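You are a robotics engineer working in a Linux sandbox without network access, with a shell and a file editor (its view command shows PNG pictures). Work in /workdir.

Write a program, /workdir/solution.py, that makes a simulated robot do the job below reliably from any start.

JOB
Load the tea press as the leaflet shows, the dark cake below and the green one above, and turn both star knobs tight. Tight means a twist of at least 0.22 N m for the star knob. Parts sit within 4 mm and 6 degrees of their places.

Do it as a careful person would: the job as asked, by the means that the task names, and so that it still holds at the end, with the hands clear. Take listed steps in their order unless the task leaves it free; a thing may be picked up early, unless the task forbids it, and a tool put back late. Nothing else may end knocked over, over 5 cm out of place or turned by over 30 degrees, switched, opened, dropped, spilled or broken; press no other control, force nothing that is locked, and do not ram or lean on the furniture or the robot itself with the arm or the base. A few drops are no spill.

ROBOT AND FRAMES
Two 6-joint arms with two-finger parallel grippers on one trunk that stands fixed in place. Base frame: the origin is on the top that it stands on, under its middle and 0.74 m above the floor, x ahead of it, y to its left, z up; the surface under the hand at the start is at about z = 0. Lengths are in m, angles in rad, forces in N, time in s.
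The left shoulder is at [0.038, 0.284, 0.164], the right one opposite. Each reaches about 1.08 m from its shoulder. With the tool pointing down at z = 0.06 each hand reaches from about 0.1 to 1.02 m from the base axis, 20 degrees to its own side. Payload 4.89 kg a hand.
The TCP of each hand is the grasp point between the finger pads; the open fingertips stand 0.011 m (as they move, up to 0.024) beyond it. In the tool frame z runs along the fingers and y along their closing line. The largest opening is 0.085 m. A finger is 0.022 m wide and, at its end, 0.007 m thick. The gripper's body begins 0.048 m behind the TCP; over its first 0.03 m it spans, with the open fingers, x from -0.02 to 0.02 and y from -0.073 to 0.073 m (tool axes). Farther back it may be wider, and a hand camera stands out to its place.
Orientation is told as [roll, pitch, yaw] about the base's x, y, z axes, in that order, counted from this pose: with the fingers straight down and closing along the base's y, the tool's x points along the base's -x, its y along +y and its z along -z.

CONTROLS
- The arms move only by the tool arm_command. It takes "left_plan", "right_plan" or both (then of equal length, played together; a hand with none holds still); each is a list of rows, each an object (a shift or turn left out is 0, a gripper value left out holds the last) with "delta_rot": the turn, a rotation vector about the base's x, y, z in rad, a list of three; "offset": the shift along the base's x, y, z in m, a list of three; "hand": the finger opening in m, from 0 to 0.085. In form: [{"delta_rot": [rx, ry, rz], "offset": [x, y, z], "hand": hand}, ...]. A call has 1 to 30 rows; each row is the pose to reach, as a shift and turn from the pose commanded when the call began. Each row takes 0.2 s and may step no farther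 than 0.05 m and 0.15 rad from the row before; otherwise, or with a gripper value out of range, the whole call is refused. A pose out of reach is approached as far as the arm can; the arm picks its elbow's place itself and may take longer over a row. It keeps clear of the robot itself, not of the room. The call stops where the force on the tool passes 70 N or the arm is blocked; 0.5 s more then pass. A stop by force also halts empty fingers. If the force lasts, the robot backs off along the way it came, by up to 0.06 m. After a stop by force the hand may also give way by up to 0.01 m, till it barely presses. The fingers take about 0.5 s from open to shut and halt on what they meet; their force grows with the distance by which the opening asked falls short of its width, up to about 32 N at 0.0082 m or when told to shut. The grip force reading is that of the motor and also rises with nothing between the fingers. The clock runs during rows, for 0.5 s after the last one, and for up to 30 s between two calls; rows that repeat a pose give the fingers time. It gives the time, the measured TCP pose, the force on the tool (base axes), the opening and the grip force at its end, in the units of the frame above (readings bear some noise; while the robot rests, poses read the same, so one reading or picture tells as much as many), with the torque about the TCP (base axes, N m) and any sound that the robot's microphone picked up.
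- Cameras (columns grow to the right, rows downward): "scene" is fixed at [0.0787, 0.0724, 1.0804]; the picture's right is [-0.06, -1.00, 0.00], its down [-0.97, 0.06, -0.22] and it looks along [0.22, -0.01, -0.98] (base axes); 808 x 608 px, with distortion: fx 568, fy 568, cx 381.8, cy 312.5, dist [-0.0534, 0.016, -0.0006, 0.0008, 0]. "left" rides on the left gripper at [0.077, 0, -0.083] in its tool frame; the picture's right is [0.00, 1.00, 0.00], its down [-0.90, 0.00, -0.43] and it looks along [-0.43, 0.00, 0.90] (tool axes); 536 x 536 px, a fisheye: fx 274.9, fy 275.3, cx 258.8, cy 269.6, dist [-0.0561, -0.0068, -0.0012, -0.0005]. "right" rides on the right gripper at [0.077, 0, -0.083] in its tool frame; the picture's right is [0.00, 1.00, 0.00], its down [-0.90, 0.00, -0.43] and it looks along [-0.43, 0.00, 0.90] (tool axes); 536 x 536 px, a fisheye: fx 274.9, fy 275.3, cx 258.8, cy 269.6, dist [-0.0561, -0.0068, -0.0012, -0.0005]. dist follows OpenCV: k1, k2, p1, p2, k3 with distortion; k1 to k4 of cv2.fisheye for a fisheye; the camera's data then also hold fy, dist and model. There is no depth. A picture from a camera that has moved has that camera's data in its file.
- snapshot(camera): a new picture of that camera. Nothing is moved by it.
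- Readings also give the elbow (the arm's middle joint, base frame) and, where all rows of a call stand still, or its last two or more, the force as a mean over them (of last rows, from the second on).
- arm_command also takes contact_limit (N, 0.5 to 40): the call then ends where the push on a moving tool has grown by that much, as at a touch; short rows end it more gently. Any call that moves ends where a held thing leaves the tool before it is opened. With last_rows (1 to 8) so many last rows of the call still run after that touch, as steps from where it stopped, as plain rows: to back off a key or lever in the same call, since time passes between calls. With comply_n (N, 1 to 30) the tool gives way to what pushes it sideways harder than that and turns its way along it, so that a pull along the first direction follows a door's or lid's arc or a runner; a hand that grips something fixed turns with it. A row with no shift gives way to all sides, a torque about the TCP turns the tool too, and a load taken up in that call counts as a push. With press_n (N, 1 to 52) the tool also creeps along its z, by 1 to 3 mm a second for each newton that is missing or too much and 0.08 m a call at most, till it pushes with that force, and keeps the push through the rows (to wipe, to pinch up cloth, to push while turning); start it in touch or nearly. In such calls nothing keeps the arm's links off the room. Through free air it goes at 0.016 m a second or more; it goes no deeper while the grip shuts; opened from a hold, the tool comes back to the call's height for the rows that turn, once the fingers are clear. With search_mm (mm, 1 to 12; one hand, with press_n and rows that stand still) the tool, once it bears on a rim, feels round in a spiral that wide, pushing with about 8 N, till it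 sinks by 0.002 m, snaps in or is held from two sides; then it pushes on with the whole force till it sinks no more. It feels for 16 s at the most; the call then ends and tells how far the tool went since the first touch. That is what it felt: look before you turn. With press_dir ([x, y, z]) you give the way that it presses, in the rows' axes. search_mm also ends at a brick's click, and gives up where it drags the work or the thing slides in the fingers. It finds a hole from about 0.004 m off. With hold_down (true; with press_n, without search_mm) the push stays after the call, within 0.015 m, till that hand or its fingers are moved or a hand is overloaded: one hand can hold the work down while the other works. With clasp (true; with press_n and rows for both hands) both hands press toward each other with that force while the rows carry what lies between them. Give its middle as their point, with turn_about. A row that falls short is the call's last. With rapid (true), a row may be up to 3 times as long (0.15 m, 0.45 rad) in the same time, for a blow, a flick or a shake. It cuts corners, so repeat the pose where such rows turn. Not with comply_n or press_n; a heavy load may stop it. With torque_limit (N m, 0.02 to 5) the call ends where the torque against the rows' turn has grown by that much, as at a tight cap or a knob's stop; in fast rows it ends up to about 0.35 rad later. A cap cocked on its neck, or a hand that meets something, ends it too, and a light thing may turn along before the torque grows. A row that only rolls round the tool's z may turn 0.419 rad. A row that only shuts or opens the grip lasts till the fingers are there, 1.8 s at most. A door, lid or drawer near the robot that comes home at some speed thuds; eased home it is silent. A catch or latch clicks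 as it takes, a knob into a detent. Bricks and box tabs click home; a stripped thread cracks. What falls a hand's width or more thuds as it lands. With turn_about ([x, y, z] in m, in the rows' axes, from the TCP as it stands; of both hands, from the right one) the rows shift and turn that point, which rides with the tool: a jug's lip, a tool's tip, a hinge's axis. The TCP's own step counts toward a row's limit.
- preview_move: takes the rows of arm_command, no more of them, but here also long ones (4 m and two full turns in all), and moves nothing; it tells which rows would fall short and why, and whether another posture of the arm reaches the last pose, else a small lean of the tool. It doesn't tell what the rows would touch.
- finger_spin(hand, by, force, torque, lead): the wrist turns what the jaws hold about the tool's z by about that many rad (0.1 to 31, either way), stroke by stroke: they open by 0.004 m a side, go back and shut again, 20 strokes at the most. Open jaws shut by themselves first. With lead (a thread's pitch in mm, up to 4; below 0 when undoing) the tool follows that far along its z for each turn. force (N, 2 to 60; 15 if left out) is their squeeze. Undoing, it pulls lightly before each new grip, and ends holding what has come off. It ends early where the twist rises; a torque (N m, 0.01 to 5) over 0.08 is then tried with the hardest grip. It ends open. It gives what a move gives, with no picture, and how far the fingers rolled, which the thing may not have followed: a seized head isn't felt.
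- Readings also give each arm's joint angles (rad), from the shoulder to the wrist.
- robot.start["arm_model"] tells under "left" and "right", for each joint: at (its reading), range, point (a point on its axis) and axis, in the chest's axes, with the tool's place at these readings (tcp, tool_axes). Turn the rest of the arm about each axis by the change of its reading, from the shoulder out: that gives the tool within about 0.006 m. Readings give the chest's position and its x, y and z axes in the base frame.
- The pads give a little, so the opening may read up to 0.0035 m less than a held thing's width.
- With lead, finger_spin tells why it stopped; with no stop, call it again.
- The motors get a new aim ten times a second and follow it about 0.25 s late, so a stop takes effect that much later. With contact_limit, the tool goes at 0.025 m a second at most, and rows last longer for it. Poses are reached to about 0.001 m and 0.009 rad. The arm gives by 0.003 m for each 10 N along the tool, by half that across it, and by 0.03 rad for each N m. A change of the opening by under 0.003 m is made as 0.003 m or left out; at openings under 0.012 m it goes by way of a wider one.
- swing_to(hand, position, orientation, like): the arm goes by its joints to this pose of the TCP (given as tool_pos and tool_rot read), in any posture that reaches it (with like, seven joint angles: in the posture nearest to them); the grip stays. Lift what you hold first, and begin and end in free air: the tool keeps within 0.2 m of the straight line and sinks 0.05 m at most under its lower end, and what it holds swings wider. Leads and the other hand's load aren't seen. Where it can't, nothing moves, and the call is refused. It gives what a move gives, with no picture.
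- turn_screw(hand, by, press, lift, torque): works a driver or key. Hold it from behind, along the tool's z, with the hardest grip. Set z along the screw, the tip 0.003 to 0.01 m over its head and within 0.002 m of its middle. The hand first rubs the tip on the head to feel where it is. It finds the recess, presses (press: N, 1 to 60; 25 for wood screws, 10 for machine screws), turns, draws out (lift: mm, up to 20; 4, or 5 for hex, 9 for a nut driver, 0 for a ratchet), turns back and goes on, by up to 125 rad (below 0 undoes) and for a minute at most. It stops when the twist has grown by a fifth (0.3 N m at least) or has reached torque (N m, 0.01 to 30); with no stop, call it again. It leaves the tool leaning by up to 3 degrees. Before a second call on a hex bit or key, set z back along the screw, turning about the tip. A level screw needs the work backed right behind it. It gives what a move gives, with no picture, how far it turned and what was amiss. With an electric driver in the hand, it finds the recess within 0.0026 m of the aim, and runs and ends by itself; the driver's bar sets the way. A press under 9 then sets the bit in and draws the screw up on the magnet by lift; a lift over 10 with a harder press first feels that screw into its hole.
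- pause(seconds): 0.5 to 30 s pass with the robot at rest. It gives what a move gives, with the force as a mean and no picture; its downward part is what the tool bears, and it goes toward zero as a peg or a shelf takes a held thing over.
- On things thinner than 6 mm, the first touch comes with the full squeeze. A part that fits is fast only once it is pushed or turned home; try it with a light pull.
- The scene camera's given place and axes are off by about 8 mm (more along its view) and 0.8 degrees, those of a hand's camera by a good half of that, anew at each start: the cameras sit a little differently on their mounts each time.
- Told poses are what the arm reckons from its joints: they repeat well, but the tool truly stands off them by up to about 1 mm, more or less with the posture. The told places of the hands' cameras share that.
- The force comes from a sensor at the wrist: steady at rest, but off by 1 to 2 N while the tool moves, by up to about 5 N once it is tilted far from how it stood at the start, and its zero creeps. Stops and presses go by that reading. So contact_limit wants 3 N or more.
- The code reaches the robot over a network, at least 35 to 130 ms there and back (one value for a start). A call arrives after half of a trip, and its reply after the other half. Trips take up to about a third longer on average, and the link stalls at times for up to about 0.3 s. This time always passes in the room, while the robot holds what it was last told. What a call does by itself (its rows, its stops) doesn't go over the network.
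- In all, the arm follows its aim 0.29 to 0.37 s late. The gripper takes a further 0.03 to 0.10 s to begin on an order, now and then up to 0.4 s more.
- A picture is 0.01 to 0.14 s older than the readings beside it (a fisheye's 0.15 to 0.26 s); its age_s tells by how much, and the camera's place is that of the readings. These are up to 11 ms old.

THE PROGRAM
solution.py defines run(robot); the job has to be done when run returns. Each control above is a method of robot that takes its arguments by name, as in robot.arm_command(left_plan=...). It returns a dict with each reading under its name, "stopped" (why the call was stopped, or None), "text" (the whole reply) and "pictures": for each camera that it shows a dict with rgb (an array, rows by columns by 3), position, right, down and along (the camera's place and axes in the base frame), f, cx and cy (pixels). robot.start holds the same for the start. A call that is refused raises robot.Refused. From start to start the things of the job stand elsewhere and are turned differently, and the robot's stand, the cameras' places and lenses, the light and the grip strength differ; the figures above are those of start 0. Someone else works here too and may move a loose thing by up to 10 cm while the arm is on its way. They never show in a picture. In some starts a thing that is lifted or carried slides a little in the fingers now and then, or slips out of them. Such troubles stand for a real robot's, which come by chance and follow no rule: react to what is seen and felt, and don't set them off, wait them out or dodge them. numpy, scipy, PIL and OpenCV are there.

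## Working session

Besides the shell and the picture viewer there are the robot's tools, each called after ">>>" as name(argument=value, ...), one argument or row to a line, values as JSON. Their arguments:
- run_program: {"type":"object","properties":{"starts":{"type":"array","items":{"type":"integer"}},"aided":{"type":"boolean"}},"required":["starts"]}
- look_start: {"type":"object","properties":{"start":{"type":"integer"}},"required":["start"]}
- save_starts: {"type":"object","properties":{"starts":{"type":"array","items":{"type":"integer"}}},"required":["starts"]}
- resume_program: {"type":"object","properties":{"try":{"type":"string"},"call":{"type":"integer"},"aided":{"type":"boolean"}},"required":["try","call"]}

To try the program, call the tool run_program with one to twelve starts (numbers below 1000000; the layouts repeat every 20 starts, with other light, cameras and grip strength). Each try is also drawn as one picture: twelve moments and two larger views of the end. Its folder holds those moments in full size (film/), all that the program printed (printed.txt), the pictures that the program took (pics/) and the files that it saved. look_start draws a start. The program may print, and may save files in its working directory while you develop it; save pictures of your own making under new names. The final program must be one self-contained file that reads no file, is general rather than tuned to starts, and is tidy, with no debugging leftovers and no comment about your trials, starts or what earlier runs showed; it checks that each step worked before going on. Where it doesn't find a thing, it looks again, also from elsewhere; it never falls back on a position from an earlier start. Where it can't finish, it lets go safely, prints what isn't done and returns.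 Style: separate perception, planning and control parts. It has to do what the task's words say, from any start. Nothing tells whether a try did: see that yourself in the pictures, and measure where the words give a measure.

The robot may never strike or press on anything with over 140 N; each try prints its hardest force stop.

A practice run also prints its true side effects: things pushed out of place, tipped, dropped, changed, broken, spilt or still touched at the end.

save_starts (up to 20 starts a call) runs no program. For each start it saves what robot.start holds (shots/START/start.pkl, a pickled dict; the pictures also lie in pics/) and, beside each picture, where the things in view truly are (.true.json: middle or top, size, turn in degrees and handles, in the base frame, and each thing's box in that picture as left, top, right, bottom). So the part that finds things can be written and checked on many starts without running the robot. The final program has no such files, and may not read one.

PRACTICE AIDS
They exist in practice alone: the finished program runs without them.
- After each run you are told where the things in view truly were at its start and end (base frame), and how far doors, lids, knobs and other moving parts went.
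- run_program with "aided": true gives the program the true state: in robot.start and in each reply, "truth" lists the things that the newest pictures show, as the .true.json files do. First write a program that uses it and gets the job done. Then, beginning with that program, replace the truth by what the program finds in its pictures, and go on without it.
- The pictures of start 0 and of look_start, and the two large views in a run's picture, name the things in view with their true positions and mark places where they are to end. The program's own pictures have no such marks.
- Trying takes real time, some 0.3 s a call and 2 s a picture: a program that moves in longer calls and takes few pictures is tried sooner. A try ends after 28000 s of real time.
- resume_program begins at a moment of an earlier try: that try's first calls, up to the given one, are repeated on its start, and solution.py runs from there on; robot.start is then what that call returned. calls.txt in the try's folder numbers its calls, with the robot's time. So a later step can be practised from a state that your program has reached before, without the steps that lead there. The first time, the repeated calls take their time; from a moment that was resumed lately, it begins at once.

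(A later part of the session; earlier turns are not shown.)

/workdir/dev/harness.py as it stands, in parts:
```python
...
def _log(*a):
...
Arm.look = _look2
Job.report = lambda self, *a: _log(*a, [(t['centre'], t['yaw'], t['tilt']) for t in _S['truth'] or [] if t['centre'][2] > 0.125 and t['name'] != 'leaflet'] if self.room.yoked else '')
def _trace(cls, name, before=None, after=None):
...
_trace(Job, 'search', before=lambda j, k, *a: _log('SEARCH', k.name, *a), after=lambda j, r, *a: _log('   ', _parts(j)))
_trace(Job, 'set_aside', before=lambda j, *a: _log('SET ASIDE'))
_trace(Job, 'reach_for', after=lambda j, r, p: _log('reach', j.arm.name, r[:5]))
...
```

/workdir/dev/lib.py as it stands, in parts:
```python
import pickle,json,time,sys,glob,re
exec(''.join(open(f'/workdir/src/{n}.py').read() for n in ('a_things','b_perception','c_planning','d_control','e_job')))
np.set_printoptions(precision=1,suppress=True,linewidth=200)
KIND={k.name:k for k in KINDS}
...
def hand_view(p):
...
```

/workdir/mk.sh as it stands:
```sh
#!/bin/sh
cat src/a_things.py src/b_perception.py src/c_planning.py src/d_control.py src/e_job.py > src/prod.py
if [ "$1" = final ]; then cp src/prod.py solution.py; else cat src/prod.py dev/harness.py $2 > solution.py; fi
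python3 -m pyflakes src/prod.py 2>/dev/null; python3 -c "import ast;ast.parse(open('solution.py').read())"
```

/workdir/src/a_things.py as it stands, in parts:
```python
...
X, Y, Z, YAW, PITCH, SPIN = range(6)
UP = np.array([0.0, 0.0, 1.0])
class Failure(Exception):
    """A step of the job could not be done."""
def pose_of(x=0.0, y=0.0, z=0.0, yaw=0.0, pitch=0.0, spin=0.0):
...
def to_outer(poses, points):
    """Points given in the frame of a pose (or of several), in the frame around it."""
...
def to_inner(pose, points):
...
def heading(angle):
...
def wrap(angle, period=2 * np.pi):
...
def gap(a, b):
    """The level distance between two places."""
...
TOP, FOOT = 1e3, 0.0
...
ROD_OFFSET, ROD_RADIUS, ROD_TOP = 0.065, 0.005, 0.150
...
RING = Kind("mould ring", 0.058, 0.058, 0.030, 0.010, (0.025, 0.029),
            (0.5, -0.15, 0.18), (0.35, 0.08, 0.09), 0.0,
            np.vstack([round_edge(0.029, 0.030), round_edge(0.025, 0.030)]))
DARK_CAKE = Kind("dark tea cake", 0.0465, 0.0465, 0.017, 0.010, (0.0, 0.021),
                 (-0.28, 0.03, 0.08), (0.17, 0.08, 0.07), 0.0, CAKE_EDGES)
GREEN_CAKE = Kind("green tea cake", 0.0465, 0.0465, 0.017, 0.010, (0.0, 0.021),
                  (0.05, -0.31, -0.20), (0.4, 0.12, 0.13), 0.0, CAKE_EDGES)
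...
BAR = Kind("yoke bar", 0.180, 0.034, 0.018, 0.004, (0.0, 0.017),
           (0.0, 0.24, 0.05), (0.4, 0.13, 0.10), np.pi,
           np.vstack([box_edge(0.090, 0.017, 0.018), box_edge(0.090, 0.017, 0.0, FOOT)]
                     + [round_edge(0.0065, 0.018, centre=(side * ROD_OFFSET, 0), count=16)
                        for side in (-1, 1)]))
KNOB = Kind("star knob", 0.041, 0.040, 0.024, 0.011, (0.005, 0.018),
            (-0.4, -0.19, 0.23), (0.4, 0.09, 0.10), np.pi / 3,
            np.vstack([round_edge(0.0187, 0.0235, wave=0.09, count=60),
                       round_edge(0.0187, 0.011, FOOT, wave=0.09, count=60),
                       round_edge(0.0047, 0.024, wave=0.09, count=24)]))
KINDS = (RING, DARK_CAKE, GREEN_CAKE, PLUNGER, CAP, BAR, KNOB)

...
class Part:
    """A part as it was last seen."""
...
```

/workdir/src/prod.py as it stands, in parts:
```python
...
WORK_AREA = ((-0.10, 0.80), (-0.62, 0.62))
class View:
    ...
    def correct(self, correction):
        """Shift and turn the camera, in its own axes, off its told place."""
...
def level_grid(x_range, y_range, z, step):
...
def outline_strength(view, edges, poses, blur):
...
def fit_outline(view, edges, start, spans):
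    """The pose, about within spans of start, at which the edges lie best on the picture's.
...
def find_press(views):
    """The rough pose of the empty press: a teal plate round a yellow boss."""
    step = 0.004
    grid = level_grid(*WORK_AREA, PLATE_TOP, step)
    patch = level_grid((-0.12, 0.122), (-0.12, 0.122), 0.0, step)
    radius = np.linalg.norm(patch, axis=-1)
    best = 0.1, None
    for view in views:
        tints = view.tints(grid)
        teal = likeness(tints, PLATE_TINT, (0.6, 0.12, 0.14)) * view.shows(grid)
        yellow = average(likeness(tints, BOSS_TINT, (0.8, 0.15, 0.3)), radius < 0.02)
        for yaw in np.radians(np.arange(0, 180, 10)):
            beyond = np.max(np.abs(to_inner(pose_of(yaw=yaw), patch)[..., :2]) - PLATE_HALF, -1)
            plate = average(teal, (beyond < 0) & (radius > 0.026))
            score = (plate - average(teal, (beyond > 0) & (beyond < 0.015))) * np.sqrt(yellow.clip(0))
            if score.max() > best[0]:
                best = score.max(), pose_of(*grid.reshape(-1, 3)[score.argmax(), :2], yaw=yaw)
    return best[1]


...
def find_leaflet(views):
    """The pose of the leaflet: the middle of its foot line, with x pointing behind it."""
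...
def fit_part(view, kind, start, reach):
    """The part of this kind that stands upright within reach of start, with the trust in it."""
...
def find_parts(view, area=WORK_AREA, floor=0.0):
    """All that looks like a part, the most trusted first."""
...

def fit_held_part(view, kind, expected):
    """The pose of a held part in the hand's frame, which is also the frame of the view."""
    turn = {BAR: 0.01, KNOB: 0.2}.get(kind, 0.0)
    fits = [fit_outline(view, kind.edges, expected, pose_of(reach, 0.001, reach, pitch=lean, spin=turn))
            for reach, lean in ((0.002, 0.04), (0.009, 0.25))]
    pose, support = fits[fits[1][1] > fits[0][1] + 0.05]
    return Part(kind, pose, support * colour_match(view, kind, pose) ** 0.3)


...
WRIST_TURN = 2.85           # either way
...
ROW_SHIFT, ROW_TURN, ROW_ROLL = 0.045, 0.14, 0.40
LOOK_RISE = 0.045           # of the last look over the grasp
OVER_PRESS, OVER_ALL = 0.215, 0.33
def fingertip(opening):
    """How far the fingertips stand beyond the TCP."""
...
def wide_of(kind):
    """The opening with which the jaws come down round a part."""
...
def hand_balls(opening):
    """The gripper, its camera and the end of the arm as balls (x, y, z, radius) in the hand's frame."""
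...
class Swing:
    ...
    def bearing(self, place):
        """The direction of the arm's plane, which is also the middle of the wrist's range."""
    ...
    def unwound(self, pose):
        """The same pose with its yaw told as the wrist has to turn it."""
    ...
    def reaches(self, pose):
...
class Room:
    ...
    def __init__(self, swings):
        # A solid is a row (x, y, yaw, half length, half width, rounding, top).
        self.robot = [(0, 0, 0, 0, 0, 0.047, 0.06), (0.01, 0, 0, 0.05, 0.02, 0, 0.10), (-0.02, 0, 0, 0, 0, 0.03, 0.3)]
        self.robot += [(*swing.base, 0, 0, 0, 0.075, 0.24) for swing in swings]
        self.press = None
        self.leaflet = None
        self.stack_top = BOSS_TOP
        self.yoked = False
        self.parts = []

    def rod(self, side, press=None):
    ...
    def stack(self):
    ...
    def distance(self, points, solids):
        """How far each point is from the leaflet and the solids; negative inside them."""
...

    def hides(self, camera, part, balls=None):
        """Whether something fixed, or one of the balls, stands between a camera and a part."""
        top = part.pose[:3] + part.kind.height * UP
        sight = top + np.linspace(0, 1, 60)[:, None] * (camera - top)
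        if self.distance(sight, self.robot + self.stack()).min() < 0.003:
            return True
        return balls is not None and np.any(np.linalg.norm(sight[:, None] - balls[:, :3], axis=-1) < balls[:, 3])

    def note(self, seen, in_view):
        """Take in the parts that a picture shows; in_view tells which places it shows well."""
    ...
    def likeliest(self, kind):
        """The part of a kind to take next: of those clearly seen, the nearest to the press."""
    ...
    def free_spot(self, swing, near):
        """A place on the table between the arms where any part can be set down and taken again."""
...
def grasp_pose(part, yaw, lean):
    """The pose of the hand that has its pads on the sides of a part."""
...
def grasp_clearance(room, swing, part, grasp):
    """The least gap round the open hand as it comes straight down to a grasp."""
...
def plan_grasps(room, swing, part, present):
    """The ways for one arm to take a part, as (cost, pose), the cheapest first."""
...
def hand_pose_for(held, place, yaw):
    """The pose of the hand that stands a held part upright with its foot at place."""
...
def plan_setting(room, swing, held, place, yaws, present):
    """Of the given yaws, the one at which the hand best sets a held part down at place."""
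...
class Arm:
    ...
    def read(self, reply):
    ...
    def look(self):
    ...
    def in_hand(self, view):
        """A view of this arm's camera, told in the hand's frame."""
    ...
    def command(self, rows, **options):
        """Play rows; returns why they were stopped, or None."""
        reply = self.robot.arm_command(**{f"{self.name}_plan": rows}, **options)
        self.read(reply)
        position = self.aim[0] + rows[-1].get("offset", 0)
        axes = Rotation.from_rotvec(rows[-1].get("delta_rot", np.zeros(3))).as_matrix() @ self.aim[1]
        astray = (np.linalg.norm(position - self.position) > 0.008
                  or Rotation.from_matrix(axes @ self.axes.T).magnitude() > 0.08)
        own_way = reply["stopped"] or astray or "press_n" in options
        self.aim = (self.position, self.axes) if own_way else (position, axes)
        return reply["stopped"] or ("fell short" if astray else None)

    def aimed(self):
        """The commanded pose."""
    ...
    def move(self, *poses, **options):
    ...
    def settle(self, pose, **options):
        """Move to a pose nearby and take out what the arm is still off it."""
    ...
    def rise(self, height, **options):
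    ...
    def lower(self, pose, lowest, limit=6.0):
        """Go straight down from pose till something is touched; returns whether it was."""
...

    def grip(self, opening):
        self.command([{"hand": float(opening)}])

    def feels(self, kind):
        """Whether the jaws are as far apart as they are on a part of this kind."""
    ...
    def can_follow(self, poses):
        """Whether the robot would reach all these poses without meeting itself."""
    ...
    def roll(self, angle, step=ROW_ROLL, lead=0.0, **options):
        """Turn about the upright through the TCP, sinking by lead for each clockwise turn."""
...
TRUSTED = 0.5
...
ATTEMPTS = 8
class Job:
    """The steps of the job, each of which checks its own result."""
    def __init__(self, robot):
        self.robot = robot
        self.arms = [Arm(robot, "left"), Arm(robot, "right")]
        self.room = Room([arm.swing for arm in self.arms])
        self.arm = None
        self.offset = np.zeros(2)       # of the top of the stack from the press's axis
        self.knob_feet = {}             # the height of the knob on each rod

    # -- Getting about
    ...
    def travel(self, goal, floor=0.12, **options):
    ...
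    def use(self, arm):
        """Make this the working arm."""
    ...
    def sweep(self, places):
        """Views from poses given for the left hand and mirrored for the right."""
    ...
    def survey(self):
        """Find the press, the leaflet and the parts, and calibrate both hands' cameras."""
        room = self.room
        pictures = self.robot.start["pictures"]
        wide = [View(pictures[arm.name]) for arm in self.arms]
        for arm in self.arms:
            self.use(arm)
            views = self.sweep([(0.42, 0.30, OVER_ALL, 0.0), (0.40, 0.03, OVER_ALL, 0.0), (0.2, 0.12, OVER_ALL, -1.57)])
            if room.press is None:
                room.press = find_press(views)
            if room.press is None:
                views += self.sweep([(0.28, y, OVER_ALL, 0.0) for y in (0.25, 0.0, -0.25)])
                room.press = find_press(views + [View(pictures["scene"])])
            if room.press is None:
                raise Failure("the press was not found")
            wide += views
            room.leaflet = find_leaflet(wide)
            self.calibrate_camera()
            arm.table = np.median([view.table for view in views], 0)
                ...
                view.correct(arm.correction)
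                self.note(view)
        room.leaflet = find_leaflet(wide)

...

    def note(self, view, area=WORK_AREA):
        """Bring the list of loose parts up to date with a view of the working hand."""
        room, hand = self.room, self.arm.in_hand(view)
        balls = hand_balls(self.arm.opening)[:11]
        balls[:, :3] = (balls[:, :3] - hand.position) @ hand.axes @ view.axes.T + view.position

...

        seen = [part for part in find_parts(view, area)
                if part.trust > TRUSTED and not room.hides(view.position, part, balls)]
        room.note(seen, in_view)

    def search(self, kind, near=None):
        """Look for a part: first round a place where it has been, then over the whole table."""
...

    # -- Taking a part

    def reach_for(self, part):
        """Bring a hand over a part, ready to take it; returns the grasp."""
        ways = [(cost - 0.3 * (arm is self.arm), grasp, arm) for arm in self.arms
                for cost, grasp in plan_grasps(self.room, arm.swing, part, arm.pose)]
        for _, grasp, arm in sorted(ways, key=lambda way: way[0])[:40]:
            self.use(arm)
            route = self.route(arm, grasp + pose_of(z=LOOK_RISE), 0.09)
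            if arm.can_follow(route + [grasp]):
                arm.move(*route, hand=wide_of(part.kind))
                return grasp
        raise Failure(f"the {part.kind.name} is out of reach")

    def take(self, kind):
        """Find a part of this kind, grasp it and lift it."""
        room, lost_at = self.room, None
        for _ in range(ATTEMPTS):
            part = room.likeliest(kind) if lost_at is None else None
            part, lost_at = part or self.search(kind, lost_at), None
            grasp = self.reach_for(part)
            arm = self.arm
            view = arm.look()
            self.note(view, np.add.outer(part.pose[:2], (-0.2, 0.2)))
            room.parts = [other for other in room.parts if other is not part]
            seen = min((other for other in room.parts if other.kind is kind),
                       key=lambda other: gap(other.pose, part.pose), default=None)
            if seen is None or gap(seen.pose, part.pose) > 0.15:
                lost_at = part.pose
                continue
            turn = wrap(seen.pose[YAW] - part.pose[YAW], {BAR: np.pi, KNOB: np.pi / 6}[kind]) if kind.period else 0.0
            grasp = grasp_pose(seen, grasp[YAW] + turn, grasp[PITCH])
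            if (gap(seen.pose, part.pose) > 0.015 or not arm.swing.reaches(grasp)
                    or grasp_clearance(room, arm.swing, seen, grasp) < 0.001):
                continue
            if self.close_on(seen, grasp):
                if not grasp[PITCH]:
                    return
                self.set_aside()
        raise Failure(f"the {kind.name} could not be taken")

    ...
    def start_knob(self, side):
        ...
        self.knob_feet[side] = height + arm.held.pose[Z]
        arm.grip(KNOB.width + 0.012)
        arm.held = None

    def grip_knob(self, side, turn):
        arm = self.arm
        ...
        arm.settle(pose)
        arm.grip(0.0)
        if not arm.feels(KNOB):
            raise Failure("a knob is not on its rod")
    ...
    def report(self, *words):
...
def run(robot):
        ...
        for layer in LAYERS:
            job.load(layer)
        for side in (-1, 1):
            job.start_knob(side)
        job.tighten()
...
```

View /workdir/dev/a.png

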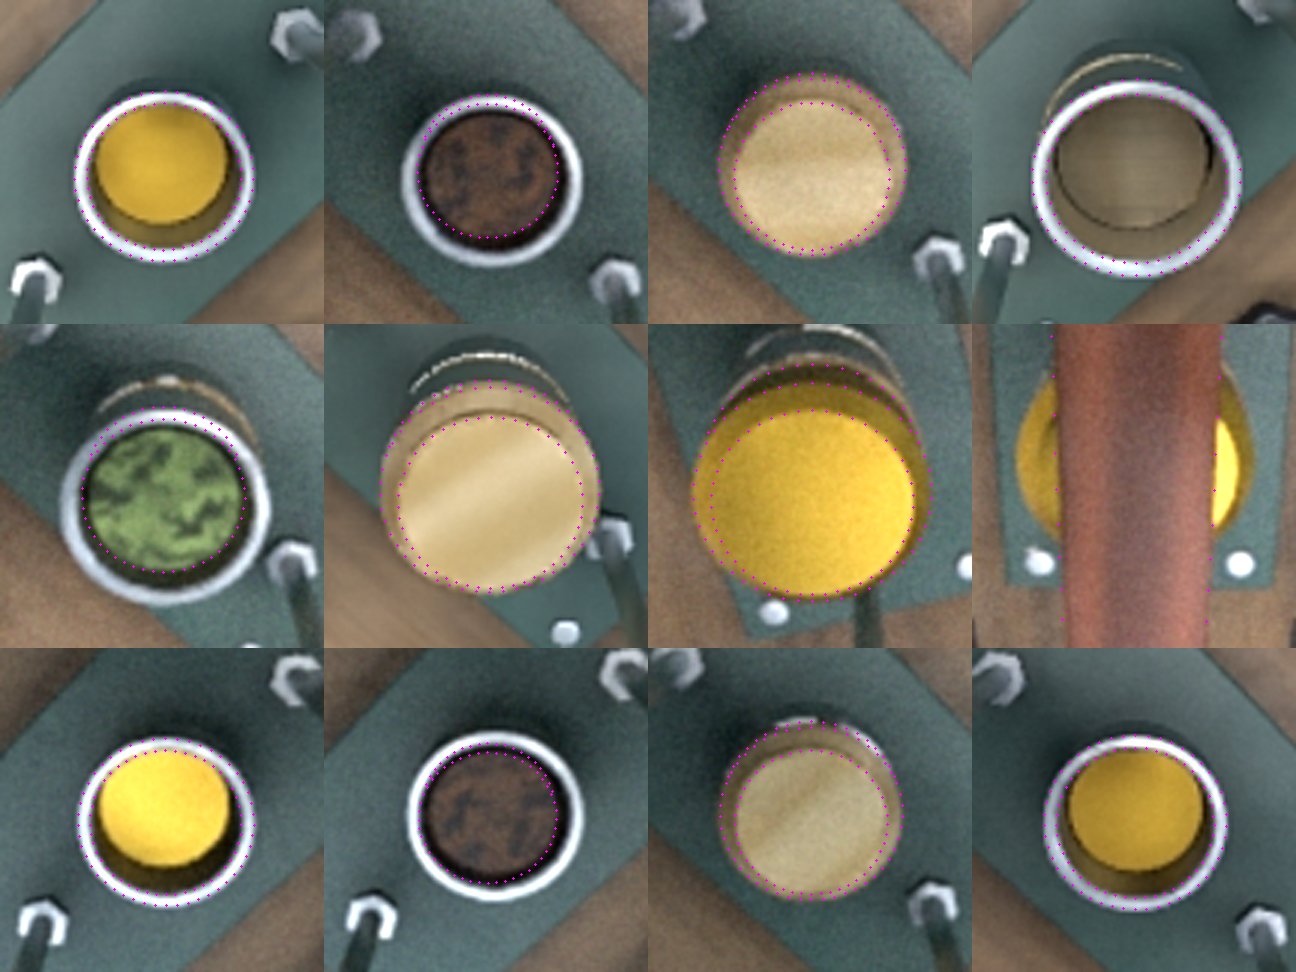

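```bash
cd /workdir; python3 - <<'E'
def sub(f,a,b):
    s=open(f).read(); assert s.count(a)==1,(f,a,s.count(a)); open(f,'w').write(s.replace(a,b))
A,B,C,D,J=(f'src/{n}.py' for n in ('a_things','b_perception','c_planning','d_control','e_job'))
sub(B,B and open(B).read()[open(B).read().index('def fit_held_part'):],'''# -- A part between the jaws; the views and the poses are told in the hand's frame

def fit_grasped_part(view, kind, expected):
    """The part that the jaws have just shut on, while it still stands on the table."""
    slack = pose_of(0.004, 0.002, spin={BAR: 0.01, KNOB: 0.3}.get(kind, 0.0))
    fits = [fit_outline(view, kind.edges, expected, slack + pose_of(reach)) for reach in (0.0, kind.length / 3)]
    return Part(kind, *fits[fits[1][1] > fits[0][1] + 0.1])


def face_marks(view, part):
    """The clearest edges of the pattern on a part's top face, to be used like its own edges."""
    kind = part.kind
    points = level_grid((-0.02, 0.02), (-0.02, 0.02), kind.height, 0.001).reshape(-1, 3)
    points = points[np.hypot(points[:, 0], points[:, 1]) < kind.face[1] - 0.002]
    normals = np.column_stack([heading(np.arange(8) * np.pi / 8).T, np.zeros(8)])
    marks = np.array([(*point, *normal, TOP) for point in points for normal in normals])
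    strength = outline_strength(view, marks, part.pose[None], 0.8).reshape(len(points), -1)
    best = np.argsort(-strength.max(1))[:150]
    return marks[best * len(normals) + strength[best].argmax(1)]


class Grip:
    """How a part looks in the jaws when it is taken, to tell later how far it has slid."""

    def __init__(self, view, part):
        self.kind, self.edges = part.kind, part.kind.edges
        if self.kind in CAKES:
            self.edges = np.vstack([self.edges, face_marks(view, part)])
        self.pose = self.fit(view, part.pose, 0.0015, 0.03)[0]

    def fit(self, view, start, reach, lean):
        turn = {BAR: 0.01, KNOB: 0.1}.get(self.kind, 0.05 * (self.kind in CAKES))
        return fit_outline(view, self.edges, start, pose_of(reach, 0.001, reach, pitch=lean, spin=turn))

    def slide(self, view):
        """The change of the part's pose since it was taken, and the trust in that."""
        fits = [self.fit(view, self.pose, reach, lean) for reach, lean in ((0.002, 0.04), (0.009, 0.25))]
        pose, support = fits[fits[1][1] > fits[0][1] + 0.1]
        return pose - self.pose, support
''')
sub(A,"KINDS = (RING,","CAKES = (DARK_CAKE, GREEN_CAKE)\nKINDS = (RING,")
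sub(C,'''    def hides(self, camera, part, balls=None):
        """Whether something fixed, or one of the balls, stands between a camera and a part."""
        top = part.pose[:3] + part.kind.height * UP
        sight = top + np.linspace(0, 1, 60)[:, None] * (camera - top)
        if self.distance(sight, self.robot + self.stack()).min() < 0.003:
            return True
        return balls is not None and np.any(np.linalg.norm(sight[:, None] - balls[:, :3], axis=-1) < balls[:, 3])
''','''    def hides(self, camera, part, balls):
        """Whether something fixed or one of the balls takes a part's place or covers it from a camera."""
        top = part.pose[:3] + part.kind.height * UP
        sight = top + np.linspace(0, 1, 60)[:, None] * (camera - top)
        solids = self.robot + self.stack()
        return (self.distance(part.pose[:3], solids) < part.kind.width / 2 - 0.008
                or self.distance(sight, solids).min() < 0.003
                or np.any(np.linalg.norm(sight[:, None] - balls[:, :3], axis=-1) < balls[:, 3]))
''')
sub(D,'''        self.aim = (self.position, self.axes) if own_way else (position, axes)
''','''        self.aim = (self.position, self.axes) if own_way else (position, axes)
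        if self.held is not None and not self.feels(self.held.kind):
            raise Failure(f"the {self.held.kind.name} slipped from the jaws")
''')
sub(D,'''    def grip(self, opening):
        self.command([{"hand": float(opening)}])
''','''    def shut_on(self, kind):
        """Shut the jaws, less hard on a cake; returns whether they stop on such a part."""
        self.command([{"hand": kind.width - 0.006 if kind in CAKES else 0.0}])
        return self.feels(kind)

    def let_go(self, opening):
        self.held = None
        self.command([{"hand": float(opening)}])
''')
sub(D,'''        self.press = None ''','''        self.grip = None
        self.press = None ''')
s=open(J).read()
a=s.index('    # -- Taking a part'); b=s.index('    def grip_knob')
s=s[:a]+'''    # -- Taking a part

    def reach_for(self, part):
        """Bring a hand over a part, ready to take it; returns the grasp."""
        ways = [(cost - 0.8 * (arm is self.arm), grasp, arm) for arm in self.arms
                for cost, grasp in plan_grasps(self.room, arm.swing, part, arm.pose)]
        for _, grasp, arm in sorted(ways, key=lambda way: way[0])[:40]:
            self.use(arm)
            route = self.route(arm, grasp + pose_of(z=LOOK_RISE), 0.09)
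            if arm.can_follow(route + [grasp]):
                arm.move(*route, hand=wide_of(part.kind))
                return grasp
        self.room.parts.remove(part)
        raise Failure(f"the {part.kind.name} is out of reach")

    def take(self, kind):
        """Find a part of this kind, grasp it and lift it."""
        room = self.room
        for _ in range(ATTEMPTS):
            part = room.likeliest(kind) if self.lost_at is None else None
            part, self.lost_at = part or self.search(kind, self.lost_at), None
            grasp = self.reach_for(part)
            arm = self.arm
            self.note(arm, arm.look(), np.add.outer(part.pose[:2], (-0.2, 0.2)), part)
            room.parts = [other for other in room.parts if other is not part]
            seen = min((other for other in room.parts if other.kind is kind),
                       key=lambda other: gap(other.pose, part.pose), default=None)
            if seen is None or gap(seen.pose, part.pose) > 0.15:
                self.lost_at = part.pose
                continue
            turn = wrap(seen.pose[YAW] - part.pose[YAW], {BAR: np.pi, KNOB: np.pi / 6}[kind]) if kind.period else 0.0
            grasp = grasp_pose(seen, grasp[YAW] + turn, grasp[PITCH])
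            if (gap(seen.pose, part.pose) > 0.015 or not arm.swing.reaches(grasp)
                    or grasp_clearance(room, arm.swing, seen, grasp) < 0.001):
                continue
            if self.close_on(seen, grasp):
                if not grasp[PITCH]:
                    return
                self.set_aside()
        raise Failure(f"the {kind.name} could not be taken")

    def close_on(self, part, grasp):
        """Come down on a part, shut the jaws and lift it; returns whether the hand has it."""
        arm, kind = self.arm, part.kind
        above = grasp + pose_of(z=0.03)
        arm.settle(above)
        if not arm.lower(above, grasp[Z], limit=8.0) and arm.shut_on(kind):
            spin = part.pose[YAW] - arm.pose[YAW] if kind is KNOB else 0.0
            expected = pose_of(*to_inner(arm.pose, part.pose[:3]) * (1, 0, 1), pitch=-grasp[PITCH], spin=spin)
            view = arm.in_hand(arm.look())
            seen = fit_grasped_part(view, kind, expected)
            shift = seen.pose[X] - expected[X]
            self.report("grasped", shift, seen.trust)
            if abs(shift) < 0.004:
                arm.held, arm.grip = Part(kind, expected + pose_of(shift / 2)), Grip(view, seen)
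                self.room.parts.remove(part)
                arm.rise(grasp[Z] + LOOK_RISE)
                return True
        arm.let_go(wide_of(kind))
        arm.rise(grasp[Z] + LOOK_RISE)
        return False

    def check_grip(self):
        """Look how the part now sits in the jaws, and allow for it."""
        arm = self.arm
        slide, trust = arm.grip.slide(arm.in_hand(arm.look()))
        self.report("slide", slide[:3], slide[4:], trust)
        if np.linalg.norm(slide[:3]) > 0.002 or abs(slide[PITCH]) > 0.06:
            arm.held.pose += slide * (1, 0, 1, 0, 1, 1)
        if np.linalg.norm(slide[:3]) > 0.006 or abs(slide[PITCH]) > 0.15:
            raise Failure(f"the {arm.held.kind.name} slid too far in the jaws")

    def set_aside(self):
        """Set the held part down on a free spot of the table."""
        arm, room = self.arm, self.room
        held = arm.held
        place = np.r_[room.free_spot(arm.swing, arm.pose), 0.0]
        yaw = plan_setting(room, arm.swing, held, place, np.arange(0, 2 * np.pi, np.pi / 6), arm.pose)
        pose = arm.swing.unwound(hand_pose_for(held, place, yaw))
        self.travel(pose + pose_of(z=0.025), floor=0.08)
        arm.lower(arm.aimed(), pose[Z] - 0.012)
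        arm.let_go(wide_of(held.kind))
        room.parts.append(Part(held.kind, pose_of(*place, yaw + held.pose[SPIN])))
        arm.rise(pose[Z] + LOOK_RISE)

    # -- Putting things right

    def persist(self, step, *arguments):
        """Do a step; where it goes wrong, free the hand and do it again."""
        for attempt in range(ATTEMPTS):
            try:
                if attempt:
                    self.free_hand()
                return step(*arguments)
            except (Failure, self.robot.Refused) as trouble:
                self.report("TROUBLE", trouble, self.arm.pose)
                last = trouble
        raise Failure(last)

    def free_hand(self):
        """Set down what the hand still holds, or note where it was lost."""
        arm = self.arm
        if arm.held is not None and arm.feels(arm.held.kind):
            self.set_aside()
        else:
            if arm.held is not None:
                self.lost_at = arm.pose
            arm.let_go(max(arm.opening, wide_of(KNOB)))

    # -- Loading the press

    def bring(self, place, entry, yaws):
        """Carry the held part over a place; returns the hand's pose with its foot just above entry."""
        arm = self.arm
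        yaw = plan_setting(self.room, arm.swing, arm.held, np.r_[place, entry - 0.01], yaws, arm.pose)
        self.travel(arm.swing.unwound(hand_pose_for(arm.held, np.r_[place, entry + 0.02], yaw)), floor=0.08)
        self.check_grip()
        pose = arm.swing.unwound(hand_pose_for(arm.held, np.r_[place, entry + 0.006], yaw))
        arm.settle(pose)
        return pose

    def is_seated(self, layer):
        """Look at the press from above; returns whether its top is this layer, in its place."""
        arm = self.arm
        self.travel(arm.swing.unwound(pose_of(*arm.press[:2], OVER_PRESS, arm.pose[YAW])), hand=wide_of(layer.kind))
        top = fit_part(arm.look(), layer.kind, arm.press + pose_of(z=layer.seat), 0.004)
        self.report("seated", top.pose[:2] - arm.press[:2], top.trust)
        if layer.kind in CAKES:
            return top.trust > TRUSTED
        if top.trust < TRUSTED or gap(top.pose, arm.press) > 0.004:
            return False
        self.offset = top.pose[:2] - arm.press[:2]
        return True

    def load(self, layer):
        """Put the next part of the leaflet into the press."""
        room = self.room
        if self.lost_at is None or gap(self.lost_at, room.press) > 0.08 or not self.is_seated(layer):
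            self.take(layer.kind)
            self.insert(layer)
            if not self.is_seated(layer):
                self.lost_at = room.press
                raise Failure(f"the {layer.kind.name} is not in its place")
        self.lost_at = None
        room.stack_top, room.yoked = layer.seat + layer.kind.height, layer.kind is BAR

    def insert(self, layer):
        """Lower the held part into its place and let it go."""
        arm, kind = self.arm, layer.kind
        place = arm.press[:2] + (0 if kind is BAR else self.offset / 2)
        yaws = arm.press[YAW] + np.arange(0, 2 * np.pi - 0.01, np.pi if kind is BAR else np.pi / 12)
        pose = self.bring(place, layer.entry, yaws)
        home = pose[Z] - (layer.entry + 0.006 - layer.release)
        touched = arm.lower(pose, home - 0.005)
        self.report("lower", kind.name, touched, arm.position[Z] - home, arm.force)
        if arm.position[Z] - home > min(0.6 * (layer.entry - layer.release), 0.02):
            arm.rise(pose[Z] + 0.015)
            raise Failure(f"the {kind.name} did not go in")
        arm.let_go(kind.width + 0.012)
        arm.rise(OVER_PRESS, hand=wide_of(kind))

    # -- The knobs

    def knob_pose(self, side, turn):
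        """The pose for gripping the knob on a rod, with the wrist turned this far from its middle."""
        arm = self.arm
        place = self.room.rod(side, arm.press)
        return pose_of(*place, self.knob_feet[side] + KNOB.tip + fingertip(KNOB.width), arm.swing.bearing(place) + turn)

    def start_knob(self, side):
        """Set a knob on a rod and turn it till the thread holds it."""
        self.take(KNOB)
        arm = self.arm
        place = self.room.rod(side, arm.press)
        pose = self.bring(place, ROD_TOP, [arm.swing.bearing(place) + WRIST_TURN - 0.05])
        arm.lower(pose, pose[Z] - 0.012, limit=4.0)
        foot = to_outer(arm.pose, arm.held.pose[None, :3])[0] - arm.position
        self.report("knob touch", arm.position[Z] + foot[Z], arm.force)
        stopped = arm.roll(-5.0, 0.3 if not pose[PITCH] else ROW_TURN, press_n=4.0, torque_limit=0.3, turn_about=foot.tolist())
        height, push = arm.position[Z], arm.force[Z]
        self.report("first", stopped, height + foot[Z], arm.force)
        arm.command([{"offset": [0, 0, 0.003]}] * 3)
        self.report("pull", arm.position[Z] - height, arm.force)
        if arm.position[Z] - height > 0.0015:
            arm.rise(OVER_PRESS)
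            raise Failure("the thread did not take the star knob")
        arm.command([{"offset": [0, 0, -0.003]}])
        self.knob_feet[side] = height + foot[Z]
        arm.let_go(KNOB.width + 0.012)

'''+s[b:]
s=s.replace('''        arm.grip(0.0)
        if not arm.feels(KNOB):''','''        if not arm.shut_on(KNOB):''').replace('arm.grip(KNOB.width','arm.let_go(KNOB.width')
s=s.replace('''        self.offset = np.zeros(2) ''','''        self.lost_at = None             # where the part that is wanted next was last seen or felt
        self.offset = np.zeros(2) ''')
s=s.replace('''            for view in views:
                view.correct(arm.correction)
                self.note(view)
        room.leaflet = find_leaflet(wide)
''','''            taken += [(arm, view) for view in views]
        for arm, view in taken:
            view.correct(arm.correction)
        room.leaflet = find_leaflet(wide)
        for arm, view in taken:
            self.note(arm, view)
''').replace('''for arm in self.arms]
        for arm in self.arms:
            self.use(arm)
            views = self.sweep([(0.42''','''for arm in self.arms]
        taken = []
        for arm in self.arms:
            self.use(arm)
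            views = self.sweep([(0.42''')
s=s.replace('''    def note(self, view, area=WORK_AREA):
        """Bring the list of loose parts up to date with a view of the working hand."""
        room, hand = self.room, self.arm.in_hand(view)
        balls = hand_balls(self.arm.opening)[:11]''','''    def note(self, arm, view, area=WORK_AREA, expected=None):
        """Bring the list of loose parts up to date with a view; less is asked of one that is expected."""
        room, hand = self.room, arm.in_hand(view)
        balls = hand_balls(arm.opening)[:11]''')
s=s.replace('''        seen = [part for part in find_parts(view, area)
                if part.trust > TRUSTED and not room.hides(view.position, part, balls)]
''','''        def trusted(part):
            foreseen = expected is not None and part.kind is expected.kind and gap(part.pose, expected.pose) < 0.015
            return part.trust > (0.6 * TRUSTED if foreseen else TRUSTED) and not room.hides(view.position, part, balls)

        seen = [part for part in find_parts(view, area) if trusted(part)]
''').replace('self.note(view)','self.note(self.arm, view)')
s=s.replace('''            job.load(layer)''','''            job.persist(job.load, layer)''').replace('job.start_knob(side)','job.persist(job.start_knob, side)')
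open(J,'w').write(s)
sub('dev/harness.py',"Job.report = lambda self, *a: _log(*a, [(t['centre'], t['yaw'], t['tilt']) for t in _S['truth'] or [] if t['centre'][2] > 0.125 and t['name'] != 'leaflet'] if self.room.yoked else '')",
'''def _true(job):
    T = [t for t in _S['truth'] or [] if t['name'] == _S['tag']]
    a = job.arm
    if a.held is None or not T: return ''
    t = min(T, key=lambda t: np.linalg.norm(t['centre'] - a.position))
    return f"| true-believed {((t['centre'] - a.position) @ a.axes - to_outer(a.held.pose, a.held.kind.height / 2 * UP[None])[0]).round(4) * 1e3} tilt {t['tilt']}"
Job.report = lambda self, *a: _log(*a, _true(self))''')
sub('dev/harness.py',"_trace(Job, 'set_aside'","_trace(Job, 'note', after=lambda j, r, *a: [_log('ODD', t['name'], t['centre'], t['tilt']) for t in _S['truth'] or [] if t['name'] != 'leaflet' and t['tilt'] > 3])\n_trace(Job, 'set_aside'")
open('dev/short.py','w').write("Job.tighten = lambda self: None\n")
E
./mk.sh dev dev/short.py; python3 - <<'E'
exec(open('/workdir/dev/lib.py').read())
for run in sorted(glob.glob('runs/019_*')):
    for p in load(run)['pics']:
        if p['who'][0] not in('close_on','check_grip'): continue
        kind=KIND[p['held'][0]]; v=hand_view(p); t0=time.time()
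        if p['who'][0]=='close_on': s=fit_grasped_part(v,kind,p['held'][1]); g=Grip(v,s); continue
        d,tr=g.slide(v); print(kind.name[:8],d[:3]*1e3,np.degrees(d[4:]),round(tr,2),round(time.time()-t0,1),end=' | ')
E
```

```text
mould ri [ 0.1  0.  -0.2] [-0.2  0. ] 0.93 0.1 | dark tea [ 0.7  0.1 -0.7] [-0.4 -0.4] 0.63 0.2 | plunger [ 0.2 -0.1 -0.1] [-0.5  0. ] 0.81 0.1 | mould ri [-0.9 -0.   0.5] [0.8 0. ] 0.93 0.1 | green te [ 0.5  0.  -0.4] [-0.4  0.6] 0.9 0.2 | plunger [ 0.7 -0.1 -0.4] [-0.9  0. ] 0.81 0.1 | pressure [ 0.4  0.3 -0.5] [-0.2  0. ] 0.91 0.1 | yoke bar [-0.9 -0.6  1.4] [ 0.8 -0.1] 0.86 0.1 | star kno [-3.5 -0.2  2.9] [ 2.2 -0.6] 0.79 0.1 | star kno [-1.1  0.1  0.4] [ 2.8 -0.7] 0.92 0.1 | mould ri [0.5 0.1 0.4] [-0.8  0. ] 0.94 0.1 | dark tea [ 0.8  0.  -0.6] [-1.3 -0.6] 0.62 0.2 | plunger [-0.3  0.3 -0.2] [1. 0.] 0.76 0.1 | mould ri [-0.3 -0.  -0. ] [0.3 0. ] 0.96 0.1 | dark tea [ 0.5  0.  -0.4] [-0.7  0.3] 0.83 0.2 | plunger [ 0.5  0.  -0.3] [-0.4  0. ] 0.79 0.1 | mould ri [ 1.6 -0.2 -0.3] [-1.9  0. ] 1.0 0.1 | green te [-0.  0. -0.] [ 0.7 -0.1] 0.88 0.2 | plunger [-0.2  0.3  0.9] [-0.5  0. ] 0.82 0.1 | pressure [-0.4 -0.   0.2] [0.5 0. ] 0.92 0.1 | yoke bar [ 0.5 -0.2  1.6] [1.6 0.1] 0.86 0.1 | star kno [-0.1  0.1 -0.1] [ 1.  -0.6] 0.84 0.1 | star kno [-1.   0.   0.9] [ 0.7 -0.1] 0.79 0.1 | 
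```

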